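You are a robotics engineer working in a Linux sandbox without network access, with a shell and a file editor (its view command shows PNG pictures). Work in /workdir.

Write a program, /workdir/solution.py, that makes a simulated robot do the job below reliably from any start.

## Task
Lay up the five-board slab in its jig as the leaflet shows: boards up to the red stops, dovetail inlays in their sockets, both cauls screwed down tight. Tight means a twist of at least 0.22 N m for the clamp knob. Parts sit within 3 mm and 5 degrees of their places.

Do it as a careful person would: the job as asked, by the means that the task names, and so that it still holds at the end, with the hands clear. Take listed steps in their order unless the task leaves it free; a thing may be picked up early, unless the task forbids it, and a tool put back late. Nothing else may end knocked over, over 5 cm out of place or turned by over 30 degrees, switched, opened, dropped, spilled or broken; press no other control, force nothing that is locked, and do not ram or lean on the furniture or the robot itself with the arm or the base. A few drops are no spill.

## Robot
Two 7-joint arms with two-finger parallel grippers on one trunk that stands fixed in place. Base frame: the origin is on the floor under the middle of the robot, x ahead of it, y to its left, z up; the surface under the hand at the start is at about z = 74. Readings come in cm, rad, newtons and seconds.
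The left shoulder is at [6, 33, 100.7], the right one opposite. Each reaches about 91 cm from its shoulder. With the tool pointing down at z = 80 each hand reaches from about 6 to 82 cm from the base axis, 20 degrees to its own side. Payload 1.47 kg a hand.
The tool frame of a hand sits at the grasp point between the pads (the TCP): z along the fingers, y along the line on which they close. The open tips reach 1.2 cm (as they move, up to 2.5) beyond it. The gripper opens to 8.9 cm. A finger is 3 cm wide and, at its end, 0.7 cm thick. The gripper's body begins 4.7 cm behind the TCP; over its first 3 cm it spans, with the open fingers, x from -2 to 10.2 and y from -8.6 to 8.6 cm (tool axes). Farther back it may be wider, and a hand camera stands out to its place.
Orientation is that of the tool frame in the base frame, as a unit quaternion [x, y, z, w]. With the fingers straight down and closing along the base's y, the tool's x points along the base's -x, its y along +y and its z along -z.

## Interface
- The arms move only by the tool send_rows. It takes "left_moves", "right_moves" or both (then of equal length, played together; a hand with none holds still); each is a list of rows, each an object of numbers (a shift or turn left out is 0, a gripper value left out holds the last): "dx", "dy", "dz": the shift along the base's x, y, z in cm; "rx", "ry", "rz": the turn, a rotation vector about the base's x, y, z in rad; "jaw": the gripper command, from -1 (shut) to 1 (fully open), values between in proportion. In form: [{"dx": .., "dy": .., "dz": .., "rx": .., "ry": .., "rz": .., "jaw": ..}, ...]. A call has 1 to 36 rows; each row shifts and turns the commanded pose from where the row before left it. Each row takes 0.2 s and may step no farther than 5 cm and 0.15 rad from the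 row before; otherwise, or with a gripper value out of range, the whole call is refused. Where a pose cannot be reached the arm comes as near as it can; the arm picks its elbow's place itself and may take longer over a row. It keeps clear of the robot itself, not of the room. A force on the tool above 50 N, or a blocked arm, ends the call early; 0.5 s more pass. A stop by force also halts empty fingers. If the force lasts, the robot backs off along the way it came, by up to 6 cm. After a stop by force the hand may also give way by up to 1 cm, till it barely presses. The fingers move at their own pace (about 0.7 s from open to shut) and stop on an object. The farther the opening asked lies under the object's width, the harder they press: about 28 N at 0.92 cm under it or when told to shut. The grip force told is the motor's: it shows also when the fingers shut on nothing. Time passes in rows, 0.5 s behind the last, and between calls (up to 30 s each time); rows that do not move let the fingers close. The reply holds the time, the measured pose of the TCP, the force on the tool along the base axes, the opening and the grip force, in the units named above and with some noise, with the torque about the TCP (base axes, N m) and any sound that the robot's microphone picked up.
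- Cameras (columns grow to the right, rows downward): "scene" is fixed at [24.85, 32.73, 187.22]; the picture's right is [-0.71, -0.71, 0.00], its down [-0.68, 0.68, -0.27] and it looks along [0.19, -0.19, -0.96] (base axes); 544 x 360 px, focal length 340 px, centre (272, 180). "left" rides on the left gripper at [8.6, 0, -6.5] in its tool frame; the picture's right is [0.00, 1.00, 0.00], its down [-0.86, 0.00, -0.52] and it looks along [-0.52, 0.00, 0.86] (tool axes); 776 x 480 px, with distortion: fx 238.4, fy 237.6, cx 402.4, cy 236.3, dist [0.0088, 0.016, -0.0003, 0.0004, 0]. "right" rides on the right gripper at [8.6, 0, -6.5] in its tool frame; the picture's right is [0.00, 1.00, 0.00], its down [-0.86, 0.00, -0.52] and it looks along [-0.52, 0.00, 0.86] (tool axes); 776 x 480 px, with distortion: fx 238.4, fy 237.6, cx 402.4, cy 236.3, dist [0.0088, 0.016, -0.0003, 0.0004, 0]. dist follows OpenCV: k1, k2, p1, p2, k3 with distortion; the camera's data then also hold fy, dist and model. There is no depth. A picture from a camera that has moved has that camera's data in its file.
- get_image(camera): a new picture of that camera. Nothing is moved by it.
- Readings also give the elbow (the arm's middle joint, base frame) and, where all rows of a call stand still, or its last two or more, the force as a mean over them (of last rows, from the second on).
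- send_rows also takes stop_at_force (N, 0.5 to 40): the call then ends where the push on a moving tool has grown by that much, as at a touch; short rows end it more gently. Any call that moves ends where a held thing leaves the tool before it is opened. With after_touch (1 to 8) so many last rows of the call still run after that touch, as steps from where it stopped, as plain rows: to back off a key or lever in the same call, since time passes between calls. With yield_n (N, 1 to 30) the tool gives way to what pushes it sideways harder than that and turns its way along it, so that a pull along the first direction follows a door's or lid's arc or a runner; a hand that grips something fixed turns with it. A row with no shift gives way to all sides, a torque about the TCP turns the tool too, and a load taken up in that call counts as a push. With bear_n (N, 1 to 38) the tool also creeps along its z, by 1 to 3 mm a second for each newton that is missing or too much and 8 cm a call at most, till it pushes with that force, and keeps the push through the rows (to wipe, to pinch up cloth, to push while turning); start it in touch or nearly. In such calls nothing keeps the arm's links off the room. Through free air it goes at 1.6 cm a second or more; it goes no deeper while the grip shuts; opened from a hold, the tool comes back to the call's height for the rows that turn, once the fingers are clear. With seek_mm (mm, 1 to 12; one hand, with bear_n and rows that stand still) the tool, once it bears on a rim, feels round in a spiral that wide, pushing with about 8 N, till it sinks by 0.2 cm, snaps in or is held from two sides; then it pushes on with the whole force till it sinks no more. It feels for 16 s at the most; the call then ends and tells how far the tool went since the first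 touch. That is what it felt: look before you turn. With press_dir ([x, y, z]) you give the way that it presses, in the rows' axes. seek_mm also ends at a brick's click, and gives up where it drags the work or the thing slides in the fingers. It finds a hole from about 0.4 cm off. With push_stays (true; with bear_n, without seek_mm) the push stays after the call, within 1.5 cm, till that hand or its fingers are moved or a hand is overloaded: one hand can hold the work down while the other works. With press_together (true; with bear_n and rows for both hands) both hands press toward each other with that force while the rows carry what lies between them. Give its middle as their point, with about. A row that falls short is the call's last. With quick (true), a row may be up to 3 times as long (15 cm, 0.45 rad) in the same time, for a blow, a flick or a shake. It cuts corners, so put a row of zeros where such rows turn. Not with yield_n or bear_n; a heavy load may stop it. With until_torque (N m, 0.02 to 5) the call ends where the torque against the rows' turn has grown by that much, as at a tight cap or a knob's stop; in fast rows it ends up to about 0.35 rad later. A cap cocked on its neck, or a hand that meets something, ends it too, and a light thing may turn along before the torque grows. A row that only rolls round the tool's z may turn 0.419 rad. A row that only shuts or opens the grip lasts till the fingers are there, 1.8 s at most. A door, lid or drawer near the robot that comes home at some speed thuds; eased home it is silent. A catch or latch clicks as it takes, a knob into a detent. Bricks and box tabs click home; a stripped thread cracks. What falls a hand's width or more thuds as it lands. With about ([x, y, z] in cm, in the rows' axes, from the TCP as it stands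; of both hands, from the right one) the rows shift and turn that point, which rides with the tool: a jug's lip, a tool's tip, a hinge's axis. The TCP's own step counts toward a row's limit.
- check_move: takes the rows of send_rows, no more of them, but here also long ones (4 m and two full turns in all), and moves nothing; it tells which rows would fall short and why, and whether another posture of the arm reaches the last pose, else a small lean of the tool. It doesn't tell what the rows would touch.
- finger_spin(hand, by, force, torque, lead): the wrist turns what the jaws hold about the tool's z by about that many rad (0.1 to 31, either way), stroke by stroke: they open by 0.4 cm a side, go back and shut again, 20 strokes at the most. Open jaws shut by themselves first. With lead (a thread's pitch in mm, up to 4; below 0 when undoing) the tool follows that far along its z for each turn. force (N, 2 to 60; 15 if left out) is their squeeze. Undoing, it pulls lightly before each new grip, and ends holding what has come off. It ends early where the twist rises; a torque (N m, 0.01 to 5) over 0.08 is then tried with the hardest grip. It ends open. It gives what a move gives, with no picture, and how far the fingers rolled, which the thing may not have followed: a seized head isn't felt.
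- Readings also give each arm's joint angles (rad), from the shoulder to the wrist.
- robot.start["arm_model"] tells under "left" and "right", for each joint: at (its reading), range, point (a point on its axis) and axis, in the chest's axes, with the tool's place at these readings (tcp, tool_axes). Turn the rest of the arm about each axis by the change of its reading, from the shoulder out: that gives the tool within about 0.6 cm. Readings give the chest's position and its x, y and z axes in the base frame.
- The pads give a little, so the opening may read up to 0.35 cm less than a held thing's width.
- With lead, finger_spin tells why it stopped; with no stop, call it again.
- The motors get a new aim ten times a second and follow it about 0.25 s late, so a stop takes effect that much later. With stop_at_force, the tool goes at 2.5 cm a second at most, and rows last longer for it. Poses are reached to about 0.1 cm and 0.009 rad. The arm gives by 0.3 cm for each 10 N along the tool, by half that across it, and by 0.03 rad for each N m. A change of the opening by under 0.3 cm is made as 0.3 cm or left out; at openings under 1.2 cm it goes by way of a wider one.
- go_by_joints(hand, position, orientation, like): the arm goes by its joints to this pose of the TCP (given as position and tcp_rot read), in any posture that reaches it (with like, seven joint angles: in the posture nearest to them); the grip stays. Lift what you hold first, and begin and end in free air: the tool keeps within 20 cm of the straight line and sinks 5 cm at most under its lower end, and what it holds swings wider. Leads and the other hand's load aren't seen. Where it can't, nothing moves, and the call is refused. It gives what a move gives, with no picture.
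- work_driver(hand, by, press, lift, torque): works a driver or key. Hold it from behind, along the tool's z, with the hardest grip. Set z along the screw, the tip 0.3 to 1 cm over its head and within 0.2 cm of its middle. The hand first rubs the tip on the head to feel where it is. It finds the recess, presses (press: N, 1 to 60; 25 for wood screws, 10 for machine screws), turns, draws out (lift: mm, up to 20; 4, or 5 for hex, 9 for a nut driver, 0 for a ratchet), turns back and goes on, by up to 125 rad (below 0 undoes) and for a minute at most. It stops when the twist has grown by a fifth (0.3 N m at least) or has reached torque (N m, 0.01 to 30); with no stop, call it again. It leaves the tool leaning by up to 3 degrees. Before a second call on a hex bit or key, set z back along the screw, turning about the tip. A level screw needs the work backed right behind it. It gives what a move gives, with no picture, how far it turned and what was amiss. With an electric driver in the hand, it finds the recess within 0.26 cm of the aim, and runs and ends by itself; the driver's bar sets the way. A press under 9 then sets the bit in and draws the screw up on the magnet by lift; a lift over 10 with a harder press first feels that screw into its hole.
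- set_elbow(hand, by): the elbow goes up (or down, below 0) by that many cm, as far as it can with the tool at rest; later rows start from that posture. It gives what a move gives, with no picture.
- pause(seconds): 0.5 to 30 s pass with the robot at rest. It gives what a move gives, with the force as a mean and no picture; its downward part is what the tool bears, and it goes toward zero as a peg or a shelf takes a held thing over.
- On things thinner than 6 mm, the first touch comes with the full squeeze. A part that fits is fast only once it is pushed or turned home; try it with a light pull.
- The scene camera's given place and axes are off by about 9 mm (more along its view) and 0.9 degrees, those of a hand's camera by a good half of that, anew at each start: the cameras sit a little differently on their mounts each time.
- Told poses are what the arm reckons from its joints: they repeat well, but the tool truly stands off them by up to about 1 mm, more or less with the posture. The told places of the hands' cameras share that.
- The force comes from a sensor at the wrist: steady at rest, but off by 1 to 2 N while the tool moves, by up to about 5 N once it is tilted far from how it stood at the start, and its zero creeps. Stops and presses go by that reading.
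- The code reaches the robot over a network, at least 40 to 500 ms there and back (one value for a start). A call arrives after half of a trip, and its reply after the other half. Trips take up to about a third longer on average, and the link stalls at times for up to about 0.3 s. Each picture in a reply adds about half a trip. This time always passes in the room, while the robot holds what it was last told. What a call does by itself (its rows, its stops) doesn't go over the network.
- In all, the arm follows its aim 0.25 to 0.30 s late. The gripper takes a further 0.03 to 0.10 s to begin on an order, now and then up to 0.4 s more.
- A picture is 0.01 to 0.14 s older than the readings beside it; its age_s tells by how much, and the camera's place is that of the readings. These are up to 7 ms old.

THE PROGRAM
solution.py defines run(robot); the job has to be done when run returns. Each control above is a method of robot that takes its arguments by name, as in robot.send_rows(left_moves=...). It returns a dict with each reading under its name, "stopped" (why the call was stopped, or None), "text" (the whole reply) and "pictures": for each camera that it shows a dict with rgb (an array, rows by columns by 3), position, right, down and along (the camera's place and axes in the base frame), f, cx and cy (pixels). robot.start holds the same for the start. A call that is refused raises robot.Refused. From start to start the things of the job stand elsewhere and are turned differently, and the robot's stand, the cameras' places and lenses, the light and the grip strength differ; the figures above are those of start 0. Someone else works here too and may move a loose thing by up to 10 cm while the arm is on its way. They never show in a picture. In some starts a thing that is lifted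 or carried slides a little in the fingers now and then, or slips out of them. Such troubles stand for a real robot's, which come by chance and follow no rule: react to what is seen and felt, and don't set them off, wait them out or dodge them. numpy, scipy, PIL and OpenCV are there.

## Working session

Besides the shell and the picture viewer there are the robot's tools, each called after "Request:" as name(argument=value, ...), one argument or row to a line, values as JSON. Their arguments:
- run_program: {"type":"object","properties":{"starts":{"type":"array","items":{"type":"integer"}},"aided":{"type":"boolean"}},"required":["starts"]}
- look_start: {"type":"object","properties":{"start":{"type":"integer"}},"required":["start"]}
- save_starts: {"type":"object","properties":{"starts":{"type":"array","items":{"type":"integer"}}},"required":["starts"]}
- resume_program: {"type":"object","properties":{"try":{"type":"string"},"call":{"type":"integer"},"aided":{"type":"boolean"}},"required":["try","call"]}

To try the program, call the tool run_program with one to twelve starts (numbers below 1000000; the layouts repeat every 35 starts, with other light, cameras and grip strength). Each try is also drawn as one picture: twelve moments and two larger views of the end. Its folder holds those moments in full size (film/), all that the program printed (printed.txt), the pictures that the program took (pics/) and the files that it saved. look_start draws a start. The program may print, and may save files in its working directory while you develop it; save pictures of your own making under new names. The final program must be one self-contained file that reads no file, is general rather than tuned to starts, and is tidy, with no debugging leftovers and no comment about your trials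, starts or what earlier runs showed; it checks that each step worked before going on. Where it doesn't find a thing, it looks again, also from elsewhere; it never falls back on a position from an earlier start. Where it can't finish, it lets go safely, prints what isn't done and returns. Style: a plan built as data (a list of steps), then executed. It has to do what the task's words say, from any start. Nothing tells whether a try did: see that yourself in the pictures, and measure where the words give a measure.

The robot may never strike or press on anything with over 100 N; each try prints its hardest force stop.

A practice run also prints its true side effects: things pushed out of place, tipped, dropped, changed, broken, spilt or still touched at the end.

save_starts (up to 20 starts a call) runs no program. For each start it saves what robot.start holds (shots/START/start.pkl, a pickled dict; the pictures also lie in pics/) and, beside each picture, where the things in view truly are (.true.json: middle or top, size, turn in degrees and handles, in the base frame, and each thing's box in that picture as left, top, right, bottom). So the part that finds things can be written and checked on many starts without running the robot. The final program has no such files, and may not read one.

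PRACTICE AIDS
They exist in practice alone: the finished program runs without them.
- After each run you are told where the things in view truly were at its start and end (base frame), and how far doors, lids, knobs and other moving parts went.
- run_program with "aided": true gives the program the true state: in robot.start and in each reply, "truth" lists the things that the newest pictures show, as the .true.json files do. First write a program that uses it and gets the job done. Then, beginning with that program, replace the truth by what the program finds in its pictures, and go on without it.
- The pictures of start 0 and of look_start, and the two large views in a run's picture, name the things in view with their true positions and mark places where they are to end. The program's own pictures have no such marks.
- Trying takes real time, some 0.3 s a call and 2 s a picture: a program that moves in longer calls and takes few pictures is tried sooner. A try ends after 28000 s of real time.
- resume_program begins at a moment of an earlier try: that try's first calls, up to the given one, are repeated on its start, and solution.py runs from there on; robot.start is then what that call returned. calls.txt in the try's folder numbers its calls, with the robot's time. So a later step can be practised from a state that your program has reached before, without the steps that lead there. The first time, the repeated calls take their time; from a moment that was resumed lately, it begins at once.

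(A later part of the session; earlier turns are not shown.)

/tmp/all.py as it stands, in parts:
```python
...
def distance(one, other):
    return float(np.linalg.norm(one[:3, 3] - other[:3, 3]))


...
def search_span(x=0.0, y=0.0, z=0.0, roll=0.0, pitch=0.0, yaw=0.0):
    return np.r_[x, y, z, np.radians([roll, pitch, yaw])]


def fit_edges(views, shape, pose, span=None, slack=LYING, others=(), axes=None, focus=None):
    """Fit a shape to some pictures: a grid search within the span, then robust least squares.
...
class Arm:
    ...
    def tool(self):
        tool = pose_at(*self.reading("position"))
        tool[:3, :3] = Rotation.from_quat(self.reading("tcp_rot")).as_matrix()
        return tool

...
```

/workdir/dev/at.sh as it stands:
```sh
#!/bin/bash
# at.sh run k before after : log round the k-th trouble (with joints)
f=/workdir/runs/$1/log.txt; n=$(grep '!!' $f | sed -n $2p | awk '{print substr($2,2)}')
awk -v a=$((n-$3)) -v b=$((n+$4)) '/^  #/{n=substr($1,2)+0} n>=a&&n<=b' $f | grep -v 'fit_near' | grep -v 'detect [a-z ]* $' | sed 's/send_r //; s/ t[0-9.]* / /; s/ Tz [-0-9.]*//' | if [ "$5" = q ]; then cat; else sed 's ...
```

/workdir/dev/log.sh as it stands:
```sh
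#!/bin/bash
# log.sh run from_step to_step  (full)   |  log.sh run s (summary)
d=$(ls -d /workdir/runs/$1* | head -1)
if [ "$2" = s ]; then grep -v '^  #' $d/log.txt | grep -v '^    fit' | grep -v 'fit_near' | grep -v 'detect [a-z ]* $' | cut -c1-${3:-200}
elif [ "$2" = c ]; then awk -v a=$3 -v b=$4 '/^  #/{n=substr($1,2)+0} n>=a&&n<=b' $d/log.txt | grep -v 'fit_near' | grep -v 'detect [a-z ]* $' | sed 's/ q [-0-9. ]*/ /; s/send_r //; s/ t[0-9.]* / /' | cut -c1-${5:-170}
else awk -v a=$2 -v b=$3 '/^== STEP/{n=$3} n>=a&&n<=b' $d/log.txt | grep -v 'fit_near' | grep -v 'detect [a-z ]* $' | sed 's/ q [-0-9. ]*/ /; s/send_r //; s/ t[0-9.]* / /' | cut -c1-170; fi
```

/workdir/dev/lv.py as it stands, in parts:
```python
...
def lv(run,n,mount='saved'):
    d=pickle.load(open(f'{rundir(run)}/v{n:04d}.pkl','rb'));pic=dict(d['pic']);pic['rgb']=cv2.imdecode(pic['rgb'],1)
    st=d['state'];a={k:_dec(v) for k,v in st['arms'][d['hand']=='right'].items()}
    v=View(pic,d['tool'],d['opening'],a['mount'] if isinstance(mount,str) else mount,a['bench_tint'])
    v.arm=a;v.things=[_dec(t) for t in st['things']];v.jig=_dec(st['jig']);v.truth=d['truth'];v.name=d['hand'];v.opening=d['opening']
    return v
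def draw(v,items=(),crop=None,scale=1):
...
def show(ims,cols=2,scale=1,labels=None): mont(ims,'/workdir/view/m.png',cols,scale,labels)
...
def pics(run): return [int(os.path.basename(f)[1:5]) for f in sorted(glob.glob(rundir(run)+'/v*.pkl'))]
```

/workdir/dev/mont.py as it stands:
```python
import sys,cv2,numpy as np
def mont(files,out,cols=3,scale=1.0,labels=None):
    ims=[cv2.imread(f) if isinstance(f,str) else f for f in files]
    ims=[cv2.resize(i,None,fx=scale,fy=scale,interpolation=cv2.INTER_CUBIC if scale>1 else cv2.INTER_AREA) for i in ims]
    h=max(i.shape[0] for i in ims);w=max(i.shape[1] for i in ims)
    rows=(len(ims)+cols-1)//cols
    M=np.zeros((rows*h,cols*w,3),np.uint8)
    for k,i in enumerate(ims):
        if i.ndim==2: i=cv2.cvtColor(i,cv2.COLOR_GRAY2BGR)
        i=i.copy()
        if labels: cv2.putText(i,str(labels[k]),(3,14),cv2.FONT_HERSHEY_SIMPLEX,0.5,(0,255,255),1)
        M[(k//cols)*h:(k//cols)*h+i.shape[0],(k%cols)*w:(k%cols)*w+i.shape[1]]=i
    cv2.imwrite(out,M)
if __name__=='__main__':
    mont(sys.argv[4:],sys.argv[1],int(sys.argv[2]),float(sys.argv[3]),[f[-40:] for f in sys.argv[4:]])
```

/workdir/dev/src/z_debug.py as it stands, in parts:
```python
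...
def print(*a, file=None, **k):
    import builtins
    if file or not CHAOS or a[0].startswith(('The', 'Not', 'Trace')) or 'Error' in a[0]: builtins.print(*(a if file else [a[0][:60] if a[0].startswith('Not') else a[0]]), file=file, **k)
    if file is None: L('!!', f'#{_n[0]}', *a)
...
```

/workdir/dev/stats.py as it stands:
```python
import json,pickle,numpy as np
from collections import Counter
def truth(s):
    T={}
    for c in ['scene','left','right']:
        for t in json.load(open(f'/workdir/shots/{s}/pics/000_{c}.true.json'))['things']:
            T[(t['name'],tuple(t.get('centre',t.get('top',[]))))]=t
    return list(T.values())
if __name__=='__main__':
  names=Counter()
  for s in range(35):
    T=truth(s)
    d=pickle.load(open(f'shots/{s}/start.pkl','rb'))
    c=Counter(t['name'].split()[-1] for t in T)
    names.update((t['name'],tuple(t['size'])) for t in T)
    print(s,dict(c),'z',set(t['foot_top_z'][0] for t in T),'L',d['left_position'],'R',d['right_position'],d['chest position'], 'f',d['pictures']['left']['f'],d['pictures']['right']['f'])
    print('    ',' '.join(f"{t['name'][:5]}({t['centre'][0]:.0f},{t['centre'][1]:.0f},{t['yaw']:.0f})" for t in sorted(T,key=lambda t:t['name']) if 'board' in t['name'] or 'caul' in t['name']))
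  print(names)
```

Request:
run_program(
  starts=[43,36,40,44,46,47,52,55,60,64,65,69],
  aided=true,
)

```text
start 43: the program ran to its end; ended at 1731 s after 938 calls; force stops 0; side effects: none; picture: runs/022_start43/film.png
truly, at the start (base frame, cm): grey slab board middle [40.9, 49.1, 75.0], turned -86.0 degrees; dovetail inlay middle [43.2, -39.3, 75.2], turned -165.0 degrees; dovetail inlay middle [56.7, -38.0, 75.2], turned -91.0 degrees; pink slab board middle [66.8, 52.5, 75.0], turned -68.0 degrees; dovetail inlay middle [73.0, -13.2, 75.2], turned 24.0 degrees; dovetail inlay middle [21.2, -24.8, 75.2], turned -14.0 degrees; cream slab board middle [24.9, 42.8, 75.0], turned -95.0 degrees; dovetail inlay middle [34.2, -27.1, 75.2], turned -33.0 degrees; red slab board middle [48.7, 46.6, 75.0], turned 93.0 degrees; dovetail inlay middle [55.9, -17.9, 75.2], turned -75.0 degrees; dovetail inlay middle [54.1, -31.5, 75.2], turned 129.0 degrees; brown slab board middle [32.7, 48.3, 75.0], turned -88.0 degrees; clamping caul middle [45.1, -3.3, 75.0], turned 96.0 degrees; clamping caul middle [41.2, -10.9, 75.0], turned -84.0 degrees; clamp knob middle [64.2, -16.3, 75.0], turned -101.0 degrees; clamp knob middle [47.8, -24.8, 75.0], turned -15.0 degrees
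truly, at the end (base frame, cm): grey slab board middle [32.8, 15.0, 78.0], turned -90.0 degrees; dovetail inlay middle [48.2, 19.4, 79.2], turned -90.0 degrees; dovetail inlay middle [43.8, 13.6, 79.2], turned -90.0 degrees; pink slab board middle [37.2, 15.0, 78.0], turned -90.0 degrees; dovetail inlay middle [35.0, 21.0, 79.2], turned 90.0 degrees; dovetail inlay middle [35.0, 12.0, 79.2], turned 90.0 degrees; cream slab board middle [41.6, 15.0, 78.0], turned -90.0 degrees; dovetail inlay middle [39.4, 17.0, 79.2], turned 90.0 degrees; red slab board middle [46.0, 15.0, 78.0], turned -90.0 degrees; dovetail inlay middle [48.2, 9.8, 79.2], turned -90.0 degrees; dovetail inlay middle [39.4, 8.8, 79.2], turned -90.0 degrees; brown slab board middle [50.4, 15.0, 78.0], turned -90.0 degrees; clamping caul middle [40.5, 4.6, 80.0], turned -90.0 degrees; clamping caul middle [40.6, 25.5, 80.0], turned -90.0 degrees; clamp knob middle [54.5, 4.5, 82.0], turned -89.0 degrees; clamp knob middle [54.5, 25.5, 82.0], turned 5.0 degrees
Not done: check the slab; clear the hands

start 36: the program ran to its end; ended at 1693 s after 958 calls; force stops 0; side effects: none; picture: runs/022_start36/film.png
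truly, at the start (base frame, cm): grey slab board middle [46.5, 50.1, 75.0], turned 91.0 degrees; dovetail inlay middle [38.9, -39.0, 75.2], turned -19.0 degrees; dovetail inlay middle [36.9, -23.8, 75.2], turned -137.0 degrees; pink slab board middle [76.5, 46.9, 75.0], turned 120.0 degrees; dovetail inlay middle [67.6, -40.5, 75.2], turned -152.0 degrees; dovetail inlay middle [57.4, -36.1, 75.2], turned -172.0 degrees; cream slab board middle [29.1, 38.6, 75.0], turned 91.0 degrees; dovetail inlay middle [72.1, -27.5, 75.2], turned 143.0 degrees; red slab board middle [59.0, 41.8, 75.0], turned 89.0 degrees; dovetail inlay middle [43.2, -28.7, 75.2], turned 116.0 degrees; dovetail inlay middle [62.9, 9.3, 75.2], turned 8.0 degrees; brown slab board middle [37.8, 40.2, 75.0], turned -96.0 degrees; clamping caul middle [47.0, -9.9, 75.0], turned -90.0 degrees; clamping caul middle [45.8, -14.5, 75.0], turned -90.0 degrees; clamp knob middle [29.4, -28.8, 75.0], turned -78.0 degrees; clamp knob middle [45.4, -39.7, 75.0], turned -89.0 degrees
truly, at the end (base frame, cm): grey slab board middle [37.8, 10.0, 78.0], turned -90.0 degrees; dovetail inlay middle [44.4, 12.1, 79.2], turned 90.0 degrees; dovetail inlay middle [53.2, 14.4, 79.2], turned -90.0 degrees; pink slab board middle [42.2, 10.0, 78.0], turned -90.0 degrees; dovetail inlay middle [53.2, 4.9, 79.2], turned -90.0 degrees; dovetail inlay middle [48.8, 8.6, 79.2], turned -90.0 degrees; cream slab board middle [46.6, 10.0, 78.0], turned -90.0 degrees; dovetail inlay middle [40.0, 16.1, 79.2], turned -90.0 degrees; red slab board middle [51.0, 10.0, 78.0], turned -90.0 degrees; dovetail inlay middle [44.4, 3.9, 79.2], turned 90.0 degrees; dovetail inlay middle [40.0, 7.0, 79.2], turned 90.0 degrees; brown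 slab board middle [55.4, 10.0, 78.0], turned -90.0 degrees; clamping caul middle [45.6, 20.5, 80.0], turned -90.0 degrees; clamping caul middle [45.6, -0.5, 80.0], turned -90.0 degrees; clamp knob middle [59.5, 20.5, 82.0], turned -39.0 degrees; clamp knob middle [31.5, 20.5, 82.0], turned -44.0 degrees
The slab is laid up and clamped.

start 40: the program ran to its end; ended at 1778 s after 1029 calls; force stops 0; side effects: none; picture: runs/022_start40/film.png
truly, at the start (base frame, cm): grey slab board middle [56.0, 46.6, 75.0], turned -86.0 degrees; dovetail inlay middle [36.9, 14.0, 75.2], turned 29.0 degrees; dovetail inlay middle [37.1, -1.7, 75.2], turned -41.0 degrees; pink slab board middle [73.5, 55.2, 75.0], turned 89.0 degrees; dovetail inlay middle [77.8, -20.0, 75.2], turned -57.0 degrees; dovetail inlay middle [45.1, -31.9, 75.2], turned 11.0 degrees; cream slab board middle [39.0, 55.3, 75.0], turned 100.0 degrees; dovetail inlay middle [62.5, -28.4, 75.2], turned -30.0 degrees; red slab board middle [66.9, 49.7, 75.0], turned 91.0 degrees; dovetail inlay middle [76.4, 4.6, 75.2], turned 176.0 degrees; dovetail inlay middle [74.3, 14.9, 75.2], turned 133.0 degrees; brown slab board middle [48.2, 47.9, 75.0], turned -88.0 degrees; clamping caul middle [57.0, -2.2, 75.0], turned 92.0 degrees; clamping caul middle [52.6, -11.4, 75.0], turned -86.0 degrees; clamp knob middle [46.7, -18.5, 75.0], turned 123.0 degrees; clamp knob middle [69.1, -27.7, 75.0], turned 8.0 degrees
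truly, at the end (base frame, cm): grey slab board middle [47.8, 15.0, 78.0], turned -90.0 degrees; dovetail inlay middle [63.1, 19.5, 79.2], turned 90.0 degrees; dovetail inlay middle [54.4, 8.9, 79.2], turned -90.0 degrees; pink slab board middle [52.2, 15.0, 78.0], turned -90.0 degrees; dovetail inlay middle [50.0, 12.0, 79.2], turned -90.0 degrees; dovetail inlay middle [58.7, 13.7, 79.2], turned 90.0 degrees; cream slab board middle [56.6, 15.0, 78.0], turned -90.0 degrees; dovetail inlay middle [54.4, 17.0, 79.2], turned 91.0 degrees; red slab board middle [61.0, 15.0, 78.0], turned -90.0 degrees; dovetail inlay middle [50.0, 21.1, 79.2], turned -90.0 degrees; dovetail inlay middle [63.2, 9.9, 79.2], turned 90.0 degrees; brown slab board middle [65.4, 15.0, 78.0], turned -90.0 degrees; clamping caul middle [55.5, 4.5, 80.0], turned 90.0 degrees; clamping caul middle [55.6, 25.5, 80.0], turned -90.0 degrees; clamp knob middle [69.5, 25.5, 82.0], turned 143.0 degrees; clamp knob middle [41.5, 25.5, 82.0], turned 43.0 degrees
The slab is laid up and clamped.

start 44: the program ran to its end; ended at 2607 s after 1301 calls; force stops 0; side effects: none; picture: runs/022_start44/film.png
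truly, at the start (base frame, cm): grey slab board middle [60.8, 41.5, 75.0], turned -89.0 degrees; dovetail inlay middle [61.7, -37.1, 75.2], turned 152.0 degrees; dovetail inlay middle [43.4, -0.7, 75.2], turned 11.0 degrees; pink slab board middle [78.1, 28.7, 75.0], turned 93.0 degrees; dovetail inlay middle [79.5, -18.9, 75.2], turned -92.0 degrees; dovetail inlay middle [56.7, -31.1, 75.2], turned 6.0 degrees; cream slab board middle [46.0, 40.6, 75.0], turned -89.0 degrees; dovetail inlay middle [80.0, -25.8, 75.2], turned -68.0 degrees; red slab board middle [68.2, 41.5, 75.0], turned 91.0 degrees; dovetail inlay middle [52.4, -29.8, 75.2], turned -180.0 degrees; dovetail inlay middle [81.4, 4.6, 75.2], turned -34.0 degrees; brown slab board middle [52.9, 50.9, 75.0], turned 93.0 degrees; clamping caul middle [62.5, -8.1, 75.0], turned -89.0 degrees; clamping caul middle [60.1, -13.8, 75.0], turned -91.0 degrees; clamp knob middle [46.2, -32.3, 75.0], turned 155.0 degrees; clamp knob middle [74.8, -35.1, 75.0], turned 98.0 degrees
truly, at the end (base frame, cm): grey slab board middle [52.8, 10.0, 78.0], turned -90.0 degrees; dovetail inlay middle [59.4, 3.8, 79.2], turned -90.0 degrees; dovetail inlay middle [68.1, 4.9, 79.2], turned 90.0 degrees; pink slab board middle [57.2, 10.0, 78.0], turned -90.0 degrees; dovetail inlay middle [63.7, 8.6, 79.2], turned -90.0 degrees; dovetail inlay middle [59.3, 12.0, 79.2], turned 90.0 degrees; cream slab board middle [61.6, 10.0, 78.0], turned -90.0 degrees; dovetail inlay middle [55.0, 7.0, 79.2], turned -90.0 degrees; red slab board middle [66.0, 10.0, 78.0], turned -90.0 degrees; dovetail inlay middle [55.0, 16.0, 79.2], turned -90.0 degrees; dovetail inlay middle [68.1, 14.4, 79.2], turned -90.0 degrees; brown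 slab board middle [70.4, 10.0, 78.0], turned -90.0 degrees; clamping caul middle [60.6, -0.5, 80.0], turned 90.0 degrees; clamping caul middle [60.6, 20.5, 80.0], turned 90.0 degrees; clamp knob middle [74.5, 20.5, 82.0], turned 176.0 degrees; clamp knob middle [74.5, -0.5, 82.0], turned 101.0 degrees
Not done: check the slab; clear the hands

start 46: the program ran to its end; ended at 1726 s after 979 calls; force stops 0; side effects: none; picture: runs/022_start46/film.png
truly, at the start (base frame, cm): grey slab board middle [55.6, 31.3, 75.0], turned -94.0 degrees; dovetail inlay middle [80.0, -38.7, 75.2], turned 1.0 degrees; dovetail inlay middle [64.0, -44.3, 75.2], turned -25.0 degrees; pink slab board middle [76.8, 35.3, 75.0], turned -102.0 degrees; dovetail inlay middle [56.4, -38.2, 75.2], turned -164.0 degrees; dovetail inlay middle [42.2, -37.8, 75.2], turned -149.0 degrees; cream slab board middle [41.4, 28.5, 75.0], turned -90.0 degrees; dovetail inlay middle [74.5, -5.7, 75.2], turned -149.0 degrees; red slab board middle [63.2, 28.0, 75.0], turned 91.0 degrees; dovetail inlay middle [72.3, -52.8, 75.2], turned -97.0 degrees; dovetail inlay middle [61.6, -37.9, 75.2], turned 75.0 degrees; brown slab board middle [48.4, 31.5, 75.0], turned -91.0 degrees; clamping caul middle [53.8, -16.8, 75.0], turned -93.0 degrees; clamping caul middle [53.7, -27.1, 75.0], turned -81.0 degrees; clamp knob middle [50.1, -38.0, 75.0], turned 123.0 degrees; clamp knob middle [55.0, -48.3, 75.0], turned 88.0 degrees
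truly, at the end (base frame, cm): grey slab board middle [47.8, 0.0, 78.0], turned -90.0 degrees; dovetail inlay middle [50.0, -2.9, 79.2], turned 90.0 degrees; dovetail inlay middle [54.4, 2.0, 79.2], turned 90.0 degrees; pink slab board middle [52.2, 0.0, 78.0], turned -90.0 degrees; dovetail inlay middle [58.8, -1.4, 79.2], turned -90.0 degrees; dovetail inlay middle [63.2, 4.5, 79.2], turned -90.0 degrees; cream slab board middle [56.6, 0.0, 78.0], turned -90.0 degrees; dovetail inlay middle [50.0, 6.0, 79.2], turned -90.0 degrees; red slab board middle [61.0, 0.0, 78.0], turned -90.0 degrees; dovetail inlay middle [54.4, -6.1, 79.2], turned -90.0 degrees; dovetail inlay middle [63.1, -5.1, 79.2], turned 90.0 degrees; brown slab board middle [65.4, 0.0, 78.0], turned -90.0 degrees; clamping caul middle [55.6, -10.5, 80.0], turned -90.0 degrees; clamping caul middle [55.5, 10.6, 80.0], turned 90.0 degrees; clamp knob middle [69.5, -10.5, 82.0], turned 143.0 degrees; clamp knob middle [41.5, 10.5, 82.0], turned 132.0 degrees
Not done: check the slab; clear the hands

start 47: the program ran to its end; ended at 2381 s after 1409 calls; force stops 0; side effects: none; picture: runs/022_start47/film.png
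truly, at the start (base frame, cm): grey slab board middle [61.2, 41.9, 75.0], turned -91.0 degrees; dovetail inlay middle [47.9, -26.1, 75.2], turned -101.0 degrees; dovetail inlay middle [61.4, -44.7, 75.2], turned -57.0 degrees; pink slab board middle [83.0, 48.3, 75.0], turned -65.0 degrees; dovetail inlay middle [55.8, -33.0, 75.2], turned 25.0 degrees; dovetail inlay middle [43.1, -10.0, 75.2], turned 169.0 degrees; cream slab board middle [44.9, 45.4, 75.0], turned -89.0 degrees; dovetail inlay middle [49.8, -38.1, 75.2], turned -107.0 degrees; red slab board middle [68.2, 41.5, 75.0], turned 91.0 degrees; dovetail inlay middle [55.5, -23.4, 75.2], turned 93.0 degrees; dovetail inlay middle [44.2, -5.0, 75.2], turned 69.0 degrees; brown slab board middle [54.1, 39.4, 75.0], turned -88.0 degrees; clamping caul middle [62.6, -9.7, 75.0], turned -90.0 degrees; clamping caul middle [61.6, -15.7, 75.0], turned -86.0 degrees; clamp knob middle [61.7, -26.5, 75.0], turned -168.0 degrees; clamp knob middle [74.5, -22.6, 75.0], turned -31.0 degrees
truly, at the end (base frame, cm): grey slab board middle [52.8, 10.0, 78.0], turned -90.0 degrees; dovetail inlay middle [59.4, 12.0, 79.2], turned -90.0 degrees; dovetail inlay middle [55.0, 7.0, 79.2], turned 90.0 degrees; pink slab board middle [57.2, 10.0, 78.0], turned -90.0 degrees; dovetail inlay middle [55.0, 16.0, 79.2], turned 90.0 degrees; dovetail inlay middle [68.2, 14.4, 79.2], turned -90.0 degrees; cream slab board middle [61.6, 10.0, 78.0], turned -90.0 degrees; dovetail inlay middle [59.4, 3.8, 79.2], turned -90.0 degrees; red slab board middle [66.0, 10.0, 78.0], turned -90.0 degrees; dovetail inlay middle [63.8, 8.6, 79.2], turned 90.0 degrees; dovetail inlay middle [68.1, 4.8, 79.2], turned 90.0 degrees;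 brown slab board middle [70.4, 10.0, 78.0], turned -90.0 degrees; clamping caul middle [60.4, 20.4, 80.0], turned 90.0 degrees; clamping caul middle [60.5, -0.5, 80.0], turned -90.0 degrees; clamp knob middle [46.5, 20.5, 82.0], turned -139.0 degrees; clamp knob middle [74.5, -0.5, 82.0], turned -42.0 degrees
Not done: check the slab; clear the hands

start 52: the program ran to its end; ended at 2271 s after 1329 calls; force stops 0; side effects: none; picture: runs/022_start52/film.png
truly, at the start (base frame, cm): grey slab board middle [61.5, 36.4, 75.0], turned -87.0 degrees; dovetail inlay middle [48.6, -27.7, 75.2], turned -96.0 degrees; dovetail inlay middle [48.9, -37.0, 75.2], turned -75.0 degrees; pink slab board middle [85.9, 42.6, 75.0], turned 84.0 degrees; dovetail inlay middle [48.0, -21.0, 75.2], turned 120.0 degrees; dovetail inlay middle [83.3, -30.1, 75.2], turned -176.0 degrees; cream slab board middle [45.3, 36.2, 75.0], turned -87.0 degrees; dovetail inlay middle [72.1, -39.3, 75.2], turned -177.0 degrees; red slab board middle [71.7, 36.5, 75.0], turned -80.0 degrees; dovetail inlay middle [75.2, -33.3, 75.2], turned 94.0 degrees; dovetail inlay middle [52.4, -48.3, 75.2], turned -111.0 degrees; brown slab board middle [53.5, 39.9, 75.0], turned 93.0 degrees; clamping caul middle [59.0, -13.2, 75.0], turned -93.0 degrees; clamping caul middle [74.3, -21.3, 75.0], turned 92.0 degrees; clamp knob middle [59.6, -27.3, 75.0], turned -156.0 degrees; clamp knob middle [78.0, -49.1, 75.0], turned 158.0 degrees
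truly, at the end (base frame, cm): grey slab board middle [52.8, 5.0, 78.0], turned -90.0 degrees; dovetail inlay middle [68.2, -0.1, 79.2], turned -90.0 degrees; dovetail inlay middle [59.4, -1.1, 79.2], turned -90.0 degrees; pink slab board middle [57.2, 5.0, 78.0], turned -90.0 degrees; dovetail inlay middle [68.1, 9.5, 79.2], turned 90.0 degrees; dovetail inlay middle [55.0, 11.1, 79.2], turned -90.0 degrees; cream slab board middle [61.6, 5.0, 78.0], turned -90.0 degrees; dovetail inlay middle [63.7, 3.6, 79.2], turned -90.0 degrees; red slab board middle [66.0, 5.0, 78.0], turned -90.0 degrees; dovetail inlay middle [59.4, 7.1, 79.2], turned 90.0 degrees; dovetail inlay middle [55.0, 2.1, 79.2], turned 90.0 degrees; brown slab board middle [70.4, 5.0, 78.0], turned -90.0 degrees; clamping caul middle [60.5, -5.6, 80.0], turned -90.0 degrees; clamping caul middle [60.5, 15.4, 80.0], turned 90.0 degrees; clamp knob middle [74.5, 15.5, 82.0], turned -129.0 degrees; clamp knob middle [46.5, -5.5, 82.0], turned -179.0 degrees
The slab is laid up and clamped.

start 55: the program ran to its end; ended at 2117 s after 1205 calls; force stops 0; side effects: none; picture: runs/022_start55/film.png
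truly, at the start (base frame, cm): grey slab board middle [60.8, 46.5, 75.0], turned -89.0 degrees; dovetail inlay middle [53.9, -15.6, 75.2], turned -166.0 degrees; dovetail inlay middle [55.8, -37.9, 75.2], turned 118.0 degrees; pink slab board middle [76.5, 48.6, 75.0], turned -96.0 degrees; dovetail inlay middle [79.0, -19.9, 75.2], turned -80.0 degrees; dovetail inlay middle [45.2, -17.8, 75.2], turned -42.0 degrees; cream slab board middle [45.3, 50.2, 75.0], turned -95.0 degrees; dovetail inlay middle [64.9, -23.7, 75.2], turned -103.0 degrees; red slab board middle [68.7, 56.3, 75.0], turned -89.0 degrees; dovetail inlay middle [87.1, -6.9, 75.2], turned 79.0 degrees; dovetail inlay middle [59.1, -16.5, 75.2], turned -79.0 degrees; brown slab board middle [54.2, 46.5, 75.0], turned -90.0 degrees; clamping caul middle [65.3, -5.7, 75.0], turned -91.0 degrees; clamping caul middle [60.5, -10.7, 75.0], turned -90.0 degrees; clamp knob middle [54.5, -26.0, 75.0], turned -90.0 degrees; clamp knob middle [73.1, -16.3, 75.0], turned 141.0 degrees
truly, at the end (base frame, cm): grey slab board middle [52.8, 15.0, 78.0], turned -90.0 degrees; dovetail inlay middle [59.4, 17.0, 79.2], turned -90.0 degrees; dovetail inlay middle [55.0, 12.1, 79.2], turned -90.0 degrees; pink slab board middle [57.2, 15.0, 78.0], turned -90.0 degrees; dovetail inlay middle [55.0, 21.0, 79.2], turned -89.0 degrees; dovetail inlay middle [68.2, 19.5, 79.2], turned -90.0 degrees; cream slab board middle [61.6, 15.0, 78.0], turned -90.0 degrees; dovetail inlay middle [59.4, 8.9, 79.2], turned -90.0 degrees; red slab board middle [66.0, 15.0, 78.0], turned -90.0 degrees; dovetail inlay middle [68.2, 9.9, 79.2], turned 90.0 degrees; dovetail inlay middle [63.8, 13.7, 79.2], turned -90.0 degrees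; brown slab board middle [70.4, 15.0, 78.0], turned -90.0 degrees; clamping caul middle [60.5, 25.5, 80.0], turned 90.0 degrees; clamping caul middle [60.5, 4.5, 80.0], turned -90.0 degrees; clamp knob middle [74.5, 25.5, 82.0], turned -92.0 degrees; clamp knob middle [74.5, 4.5, 82.0], turned 130.0 degrees
Not done: check the slab; clear the hands

start 60: the program ran to its end; ended at 1604 s after 929 calls; force stops 0; side effects: none; picture: runs/022_start60/film.png
truly, at the start (base frame, cm): grey slab board middle [56.4, 28.8, 75.0], turned -90.0 degrees; dovetail inlay middle [74.1, -12.8, 75.2], turned 6.0 degrees; dovetail inlay middle [46.0, -41.4, 75.2], turned -48.0 degrees; pink slab board middle [71.8, 30.4, 75.0], turned -90.0 degrees; dovetail inlay middle [84.1, -26.8, 75.2], turned -5.0 degrees; dovetail inlay middle [67.0, -54.6, 75.2], turned -109.0 degrees; cream slab board middle [41.8, 37.0, 75.0], turned -85.0 degrees; dovetail inlay middle [77.0, -23.9, 75.2], turned 96.0 degrees; red slab board middle [63.5, 32.8, 75.0], turned 91.0 degrees; dovetail inlay middle [61.1, -31.6, 75.2], turned -40.0 degrees; dovetail inlay middle [62.8, -48.3, 75.2], turned 81.0 degrees; brown slab board middle [49.7, 31.8, 75.0], turned -90.0 degrees; clamping caul middle [54.7, -18.8, 75.0], turned -95.0 degrees; clamping caul middle [55.5, -25.7, 75.0], turned -90.0 degrees; clamp knob middle [51.0, -52.8, 75.0], turned -142.0 degrees; clamp knob middle [70.1, -35.9, 75.0], turned -53.0 degrees
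truly, at the end (base frame, cm): grey slab board middle [47.8, 0.0, 78.0], turned -90.0 degrees; dovetail inlay middle [54.4, -6.1, 79.2], turned 90.0 degrees; dovetail inlay middle [58.8, -1.3, 79.2], turned 90.0 degrees; pink slab board middle [52.2, 0.0, 78.0], turned -90.0 degrees; dovetail inlay middle [50.0, -3.0, 79.2], turned 90.0 degrees; dovetail inlay middle [63.1, 4.5, 79.2], turned -90.0 degrees; cream slab board middle [56.6, 0.0, 78.0], turned -90.0 degrees; dovetail inlay middle [50.0, 6.1, 79.2], turned 90.0 degrees; red slab board middle [61.0, 0.0, 78.0], turned -90.0 degrees; dovetail inlay middle [54.4, 2.1, 79.2], turned 90.0 degrees; dovetail inlay middle [63.1, -5.1, 79.2], turned 90.0 degrees; brown slab board middle [65.4, 0.0, 78.0], turned -90.0 degrees; clamping caul middle [55.5, 10.6, 80.0], turned -90.0 degrees; clamping caul middle [55.6, -10.5, 80.0], turned -90.0 degrees; clamp knob middle [41.5, 10.5, 82.0], turned -92.0 degrees; clamp knob middle [69.5, -10.5, 82.0], turned -36.0 degrees
The slab is laid up and clamped.

start 64: the program ran to its end; ended at 2310 s after 1303 calls; force stops 0; side effects: none; picture: runs/022_start64/film.png
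truly, at the start (base frame, cm): grey slab board middle [61.1, 48.2, 75.0], turned -92.0 degrees; dovetail inlay middle [44.1, -28.2, 75.2], turned -132.0 degrees; dovetail inlay middle [69.8, -16.2, 75.2], turned -34.0 degrees; pink slab board middle [80.4, 43.7, 75.0], turned -78.0 degrees; dovetail inlay middle [76.1, -16.8, 75.2], turned -98.0 degrees; dovetail inlay middle [69.6, -39.2, 75.2], turned -168.0 degrees; cream slab board middle [45.1, 44.8, 75.0], turned -85.0 degrees; dovetail inlay middle [76.1, -27.4, 75.2], turned -176.0 degrees; red slab board middle [68.2, 45.4, 75.0], turned 91.0 degrees; dovetail inlay middle [61.1, -16.3, 75.2], turned -155.0 degrees; dovetail inlay middle [79.0, -4.1, 75.2], turned -102.0 degrees; brown slab board middle [52.8, 47.3, 75.0], turned -87.0 degrees; clamping caul middle [57.6, -3.9, 75.0], turned -85.0 degrees; clamping caul middle [61.5, -10.4, 75.0], turned -89.0 degrees; clamp knob middle [64.0, -23.0, 75.0], turned 101.0 degrees; clamp knob middle [88.4, -11.3, 75.0], turned -68.0 degrees
truly, at the end (base frame, cm): grey slab board middle [52.8, 15.0, 78.0], turned -90.0 degrees; dovetail inlay middle [59.4, 8.9, 79.2], turned -90.0 degrees; dovetail inlay middle [68.2, 9.8, 79.2], turned 90.0 degrees; pink slab board middle [57.2, 15.0, 78.0], turned -90.0 degrees; dovetail inlay middle [59.4, 17.1, 79.2], turned -90.0 degrees; dovetail inlay middle [55.0, 12.1, 79.2], turned -90.0 degrees; cream slab board middle [61.6, 15.0, 78.0], turned -90.0 degrees; dovetail inlay middle [55.0, 21.1, 79.2], turned -90.0 degrees; red slab board middle [66.0, 15.0, 78.0], turned -90.0 degrees; dovetail inlay middle [63.8, 13.7, 79.2], turned -89.0 degrees; dovetail inlay middle [68.2, 19.4, 79.2], turned -90.0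 degrees; brown slab board middle [70.4, 15.0, 78.0], turned -90.0 degrees; clamping caul middle [60.5, 4.6, 80.0], turned 90.0 degrees; clamping caul middle [60.5, 25.6, 80.0], turned 90.0 degrees; clamp knob middle [46.5, 25.5, 82.0], turned 133.0 degrees; clamp knob middle [46.5, 4.5, 82.0], turned -89.0 degrees
Not done: check the slab; clear the hands

start 65: the program ran to its end; ended at 2020 s after 1172 calls; force stops 0; side effects: none; picture: runs/022_start65/film.png
truly, at the start (base frame, cm): grey slab board middle [60.7, 39.3, 75.0], turned -92.0 degrees; dovetail inlay middle [60.9, -34.0, 75.2], turned -44.0 degrees; dovetail inlay middle [46.2, -28.5, 75.2], turned 161.0 degrees; pink slab board middle [81.1, 36.7, 75.0], turned -85.0 degrees; dovetail inlay middle [55.3, -43.4, 75.2], turned 24.0 degrees; dovetail inlay middle [53.0, -30.1, 75.2], turned 149.0 degrees; cream slab board middle [44.1, 40.4, 75.0], turned -89.0 degrees; dovetail inlay middle [85.0, -22.0, 75.2], turned -133.0 degrees; red slab board middle [68.3, 37.9, 75.0], turned 85.0 degrees; dovetail inlay middle [87.2, -32.2, 75.2], turned 37.0 degrees; dovetail inlay middle [61.7, -27.6, 75.2], turned 176.0 degrees; brown slab board middle [53.2, 37.6, 75.0], turned -92.0 degrees; clamping caul middle [60.8, -13.5, 75.0], turned -94.0 degrees; clamping caul middle [65.2, -21.8, 75.0], turned -88.0 degrees; clamp knob middle [66.8, -50.8, 75.0], turned 30.0 degrees; clamp knob middle [52.1, -37.5, 75.0], turned 1.0 degrees
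truly, at the end (base frame, cm): grey slab board middle [52.8, 5.0, 78.0], turned -90.0 degrees; dovetail inlay middle [59.4, -1.1, 79.2], turned 90.0 degrees; dovetail inlay middle [63.8, 3.7, 79.2], turned -90.0 degrees; pink slab board middle [57.2, 5.0, 78.0], turned -90.0 degrees; dovetail inlay middle [68.2, -0.1, 79.2], turned 90.0 degrees; dovetail inlay middle [59.4, 7.1, 79.2], turned -90.0 degrees; cream slab board middle [61.6, 5.0, 78.0], turned -90.0 degrees; dovetail inlay middle [68.2, 9.5, 79.2], turned -90.0 degrees; red slab board middle [66.0, 5.0, 78.0], turned -90.0 degrees; dovetail inlay middle [55.0, 2.1, 79.2], turned 91.0 degrees; dovetail inlay middle [55.0, 11.1, 79.2], turned -90.0 degrees; brown slab board middle [70.4, 5.0, 78.0], turned -90.0 degrees; clamping caul middle [60.6, -5.6, 80.0], turned -90.0 degrees; clamping caul middle [60.5, 15.5, 80.0], turned 90.0 degrees; clamp knob middle [74.5, -5.5, 82.0], turned 48.0 degrees; clamp knob middle [46.5, 15.5, 82.0], turned 42.0 degrees
The slab is laid up and clamped.

start 69: the program ran to its end; ended at 2278 s after 1287 calls; force stops 0; side effects: none; picture: runs/022_start69/film.png
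truly, at the start (base frame, cm): grey slab board middle [61.4, 45.5, 75.0], turned -88.0 degrees; dovetail inlay middle [66.9, -26.0, 75.2], turned 76.0 degrees; dovetail inlay middle [72.1, -16.1, 75.2], turned -68.0 degrees; pink slab board middle [84.9, 50.3, 75.0], turned 100.0 degrees; dovetail inlay middle [44.9, -2.0, 75.2], turned -156.0 degrees; dovetail inlay middle [80.7, -21.0, 75.2], turned 112.0 degrees; cream slab board middle [46.0, 43.4, 75.0], turned -90.0 degrees; dovetail inlay middle [87.6, -27.2, 75.2], turned -53.0 degrees; red slab board middle [68.5, 45.5, 75.0], turned 89.0 degrees; dovetail inlay middle [46.8, -23.7, 75.2], turned 8.0 degrees; dovetail inlay middle [65.1, -18.5, 75.2], turned 147.0 degrees; brown slab board middle [54.1, 49.7, 75.0], turned -93.0 degrees; clamping caul middle [64.2, -2.4, 75.0], turned 89.0 degrees; clamping caul middle [64.0, -8.3, 75.0], turned -93.0 degrees; clamp knob middle [52.7, -15.4, 75.0], turned 67.0 degrees; clamp knob middle [90.1, -15.9, 75.0], turned 47.0 degrees
truly, at the end (base frame, cm): grey slab board middle [52.8, 15.0, 78.0], turned -90.0 degrees; dovetail inlay middle [59.4, 8.8, 79.2], turned 90.0 degrees; dovetail inlay middle [63.8, 13.7, 79.2], turned -89.0 degrees; pink slab board middle [57.2, 15.0, 78.0], turned -90.0 degrees; dovetail inlay middle [68.2, 9.8, 79.2], turned -90.0 degrees; dovetail inlay middle [55.0, 21.0, 79.2], turned 90.0 degrees; cream slab board middle [61.6, 15.0, 78.0], turned -90.0 degrees; dovetail inlay middle [55.0, 12.0, 79.2], turned 90.0 degrees; red slab board middle [66.0, 15.0, 78.0], turned -90.0 degrees; dovetail inlay middle [68.2, 19.5, 79.2], turned 90.0 degrees; dovetail inlay middle [59.4, 17.0, 79.2], turned -89.0 degrees; brown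 slab board middle [70.4, 15.0, 78.0], turned -90.0 degrees; clamping caul middle [60.5, 4.4, 80.0], turned -90.0 degrees; clamping caul middle [60.5, 25.6, 80.0], turned 90.0 degrees; clamp knob middle [74.5, 25.5, 82.0], turned 97.0 degrees; clamp knob middle [46.5, 4.5, 82.0], turned 89.0 degrees
Not done: check the slab; clear the hands
```

```bash
cd /workdir; for d in runs/022_*; do echo "== $d"; grep -E '!!' $d/log.txt | grep -v 'Not done\|laid up' | cut -c4-110 | awk '{k=$0; sub(/#[0-9]+/,"",k); if(k!=p) print; else print " (again)"; p=k}'; done; for s in 43 44 46 55; do echo $s; dev/log.sh 022_start$s 26 26 | grep 'fit ' | awk '{printf "%s/%s ",$4,$6}'; echo; dev/log.sh 022_start$s 26 26 | grep -B1 -m1 '!!'; done
```

```text
== runs/022_start36
#951 check the slab: the caul is not seen in its place
== runs/022_start40
#182 lay the grey board: the grey board slipped out of the fingers
== runs/022_start43
#928 check the slab: the caul is not seen in its place
 (again)
== runs/022_start44
#62 lay the brown board: the brown board is no longer where it was
#373 set inlay 1 between red and cream: the inlay slipped out of the fingers
#474 set inlay 2 between cream and pink: the inlay is not clear in the fingers
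#1291 check the slab: the inlay is not seen in its place
#1297 check the slab: the caul is not seen in its place
== runs/022_start46
#62 lay the brown board: the brown board is no longer where it was
#969 check the slab: the caul is not seen in its place
#975 check the slab: the red board is not seen in its place
== runs/022_start47
#176 lay the pink board: the pink board is not clear in the fingers
 (again)
#331 set inlay 1 between brown and red: the inlay is not clear in the fingers
#1399 check the slab: the red board is not seen in its place
 (again)
== runs/022_start52
#197 lay the grey board: CHAOS
#397 set inlay 1 between red and cream: the inlay slipped out of the fingers
#476 set inlay 2 between cream and pink: CHAOS
== runs/022_start55
#116 lay the cream board: the cream board slipped out of the fingers
#631 fit the left caul: CHAOS
#1195 check the slab: the red board is not seen in its place
#1201 check the slab: the brown board is not seen in its place
== runs/022_start60
#922 check the slab: the red board is not seen in its place
== runs/022_start64
#625 fit the left caul: CHAOS
#693 fit the right caul: the caul is not seen in its place
#1293 check the slab: the caul is not seen in its place
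 (again)
== runs/022_start65
#117 lay the cream board: the cream board slipped out of the fingers
#1165 check the slab: the red board is not seen in its place
== runs/022_start69
#54 lay the brown board: the brown board is no longer where it was
#131 lay the cream board: the cream board is no longer where it was
#1277 check the slab: the inlay is not seen in its place
 (again)
43
0.45/0.90 0.64/0.73 0.48/0.86 0.51/0.97 0.49/0.90 0.48/0.86 0.79/0.86 0.73/0.92 0.77/0.83 0.78/0.81 0.73/0.86 0.83/0.82 0.74/0.82 0.63/0.57 0.47/0.89 0.64/0.68 0.48/0.87 0.52/0.97 0.49/0.87 0.48/0.86 0.79/0.89 0.73/0.91 0.75/0.74 0.77/0.81 0.73/0.87 0.81/0.85 0.74/0.83 0.64/0.69 
    fit measure_in_jig seen 0.63 sup 0.57 [-1.39 -0.11  0.  ] [ 0.  -0.  -0.2]
!! #928 check the slab: the caul is not seen in its place
44
0.46/0.83 0.62/0.70 0.49/0.88 0.52/0.96 0.38/0.88 0.50/0.86 0.86/0.84 0.78/0.90 0.80/0.81 0.78/0.83 0.75/0.70 0.80/0.71 0.74/0.85 0.46/0.82 0.64/0.75 0.49/0.87 0.52/0.96 0.44/0.91 0.50/0.86 0.86/0.87 0.78/0.90 0.81/0.82 0.78/0.89 0.75/0.79 0.78/0.78 0.75/0.81 0.62/0.79 
    fit measure_in_jig seen 0.74 sup 0.85 [0.31 0.02 0.  ] [-0.   0.   1.2]
!! #1291 check the slab: the inlay is not seen in its place
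46
0.26/0.71 0.49/0.63 0.49/0.81 0.47/0.95 0.51/0.90 0.65/0.79 0.82/0.93 0.75/0.90 0.75/0.87 0.86/0.84 0.75/0.81 0.88/0.73 0.78/0.73 0.65/0.69 0.28/0.71 0.49/0.63 0.48/0.78 
    fit measure_in_jig seen 0.65 sup 0.69 [ 0.3   0.03 -0.  ] [ 0.  -0.   0.1]
!! #969 check the slab: the caul is not seen in its place
55
0.41/0.82 0.51/0.73 0.57/0.50 0.41/0.80 0.63/0.57 
    fit measure_in_jig seen 0.57 sup 0.50 [-0.02 -0.42 -0.  ] [-0.  -0.  -0.1]
!! #1195 check the slab: the red board is not seen in its place
```

```bash
cd /workdir; cat > /tmp/g.py <<'E'
exec(open('/workdir/dev/lv.py').read())
for r in sorted(glob.glob('runs/022_*')):
    v=lv(r,pics(r)[-1]);o=[]
    for t in v.things:
        if t.placed:
            f=fit_edges([v],t.kind.shape,t.pose,search_span(0.3,0.3),others=[x for x in v.things if x is not t]);o.append((t.kind.name.split()[-1],f.support,distance(f.pose,t.pose),f.seen))
    print(r[9:],*['%s sup %.2f d %.2f seen %.2f|'%(k,min(x[1] for x in o if x[0]==k),max(x[2] for x in o if x[0]==k),min(x[3] for x in o if x[0]==k)) for k in ('board','inlay','caul','knob')], len([t for t in v.things if not t.placed]))
ims=[]
for r,n in (('022_start47',176),('022_start47',331),('022_start44',474),('022_start64',693)):
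    v=lv(r,n);a=v.arm
    ims.append(draw(v,[(a['load'].kind.shape,v.tool@a['load_pose'])] if a['load'] else [(v.things[-1].kind.shape,v.things[-1].pose)]))
show(ims,2)
E
OMP_NUM_THREADS=1 python3 /tmp/g.py; dev/at.sh 022_start47 1 4 0; dev/at.sh 022_start47 2 2 0; dev/at.sh 022_start47 3 1 0;dev/at.sh 022_start44 3 1 0; dev/at.sh 022_start64 2 4 0
```

```text
start36 board sup 0.73 d 0.07 seen 0.54| inlay sup 0.68 d 0.12 seen 0.83| caul sup 0.69 d 0.18 seen 0.64| knob sup 0.86 d 0.14 seen 0.31| 2
start40 board sup 0.75 d 0.14 seen 0.48| inlay sup 0.80 d 0.25 seen 0.74| caul sup 0.84 d 0.08 seen 0.65| knob sup 0.70 d 0.20 seen 1.00| 2
start43 board sup 0.67 d 0.23 seen 0.48| inlay sup 0.74 d 0.23 seen 0.73| caul sup 0.82 d 0.08 seen 0.67| knob sup 0.73 d 0.22 seen 1.00| 2
start44 board sup 0.74 d 0.21 seen 0.44| inlay sup 0.77 d 0.27 seen 0.74| caul sup 0.77 d 0.23 seen 0.64| knob sup 0.72 d 0.21 seen 1.00| 2
start46 board sup 0.63 d 0.11 seen 0.48| inlay sup 0.69 d 0.07 seen 0.74| caul sup 0.63 d 0.08 seen 0.65| knob sup 0.71 d 0.21 seen 1.00| 2
start47 board sup 0.76 d 0.06 seen 0.46| inlay sup 0.68 d 0.16 seen 0.74| caul sup 0.77 d 0.14 seen 0.66| knob sup 0.79 d 0.16 seen 0.78| 2
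start52 board sup 0.78 d 0.05 seen 0.46| inlay sup 0.77 d 0.20 seen 0.76| caul sup 0.67 d 0.30 seen 0.67| knob sup 0.85 d 0.22 seen 0.82| 2
start55 board sup 0.68 d 0.28 seen 0.49| inlay sup 0.74 d 0.21 seen 0.79| caul sup 0.56 d 0.43 seen 0.63| knob sup 0.73 d 0.31 seen 1.00| 2
start60 board sup 0.64 d 0.05 seen 0.46| inlay sup 0.73 d 0.14 seen 0.74| caul sup 0.72 d 0.60 seen 0.63| knob sup 0.78 d 0.21 seen 0.85| 2
start64 board sup 0.74 d 0.28 seen 0.44| inlay sup 0.75 d 0.36 seen 0.78| caul sup 0.45 d 0.34 seen 0.57| knob sup 0.72 d 0.32 seen 0.96| 2
start65 board sup 0.63 d 0.08 seen 0.49| inlay sup 0.76 d 0.15 seen 0.75| caul sup 0.78 d 0.42 seen 0.66| knob sup 0.68 d 0.23 seen 0.97| 2
start69 board sup 0.72 d 0.15 seen 0.46| inlay sup 0.79 d 0.25 seen 0.74| caul sup 0.75 d 0.23 seen 0.66| knob sup 0.74 d 0.28 seen 1.00| 2
  #172 l 13 stop_at=5 (81.68 52.35 77.44|126.9 29.9 -9.2) F [-1.2, -0.4, -0.7] w 6.36 
  #173 l 1 (81.67 52.36 77.47|126.9 30.0 -9.1) F [-1.09, -0.33, -0.12] w 4.56 
  #174 l 11 stop_at=12 (81.66 52.41 81.91|127.2 30.2 -8.8) F [-1.0, -0.3, -2.1] w 4.53 
    TRUE load off (tool axes) [0.54 0.21 0.43] tilt 6 yaw -49.0 pink slab board
  #175 l 1 (81.67 52.37 81.90|127.2 30.2 -8.8) F [-0.9, -0.43, -1.94] w 4.53 
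  #176 PIC left
    fit inspect_load seen 0.94 sup 0.20 [-0.3  -0.11 -0.11] [1.4 1.2 0.3]
    fit inspect_load seen 0.97 sup 0.50 [ 0.07  0.34 -0.48] [4.9 3.6 1.6]
    fit inspect_load seen 0.92 sup 0.36 [-0.44  0.52 -0.63] [6.1 6.  0.5]
!! #176 lay the pink board: the pink board is not clear in the fingers
  #200 l 11 stop_at=12 (83.12 50.67 81.89|-50.2 -30.2 8.8) F [-1.0, -0.8, -1.8] w 4.47 
    TRUE load off (tool axes) [-0.25 -0.12  0.13] tilt 4 yaw -48.0 pink slab board
  #201 l 1 (83.12 50.66 81.89|-50.2 -30.2 8.8) F [-0.98, -0.71, -1.85] w 4.47 
  #202 PIC left
    fit inspect_load seen 0.67 sup 0.50 [ 0.05  0.2  -0.21] [2.  1.7 1.6]
    fit inspect_load seen 0.68 sup 0.50 [ 0.05  0.2  -0.15] [2.3 2.1 1.5]
    fit inspect_load seen 0.67 sup 0.31 [ 0.01 -0.29  0.59] [-4.6 -4.6 -0.7]
!! #202 lay the pink board: the pink board is not clear in the fingers
  #330 l 1 (68.24 8.34 85.34|89.7 0.0 0.2) F [0.13, -0.44, -0.09] w 3.6 
  #331 PIC left
    fit inspect_load seen 0.63 sup 0.26 [-0.07  0.   -0.02] [-0.  0.  0.]
!! #331 set inlay 1 between brown and red: the inlay is not clear in the fingers
  #473 r 1 (59.38 -2.10 85.26|89.8 -0.5 0.2) F [-0.46, 0.03, -0.18] w 3.6 
  #474 PIC right
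    fit inspect_load seen 0.64 sup 0.27 [ 0.07  0.   -0.26] [-0. -0.  0.]
!! #474 set inlay 2 between cream and pink: the inlay is not clear in the fingers
  #689 l 20 stop_at=7 (66.09 4.60 81.63|0.0 -0.3 -0.1) F [0.0, 0.2, 0.4] w 3.0 {'stopped': "stopped in row 18 (left hand): touch"}
  #690 l 1 (66.09 4.59 81.63|0.1 -0.3 -0.1) F [0.63, -0.07, 0.21] w 3.93 
  #691 l 5 (66.09 4.61 86.21|0.1 -0.3 -0.1) F [0.5, -0.1, -0.3] w 3.93 
 > release caul in jig (-0.17 -10.35 5.06|-180.0 -0.0 0.1)
  #692 l 1 (66.06 4.58 86.13|0.0 -0.3 -0.1) F [0.43, -0.17, -0.25] w 3.93 
  #693 PIC left
    fit leave_at seen 0.89 sup 0.61 [-0.36  0.07  0.01] [-0.  0. -0.]
 > lose caul (60.42 4.59 79.00|180.0 -0.0 0.1) by miss TRUE [('clamp', [60.5, 4.6, 80.0], 90.0, 0)]
!! #693 fit the right caul: the caul is not seen in its place
```

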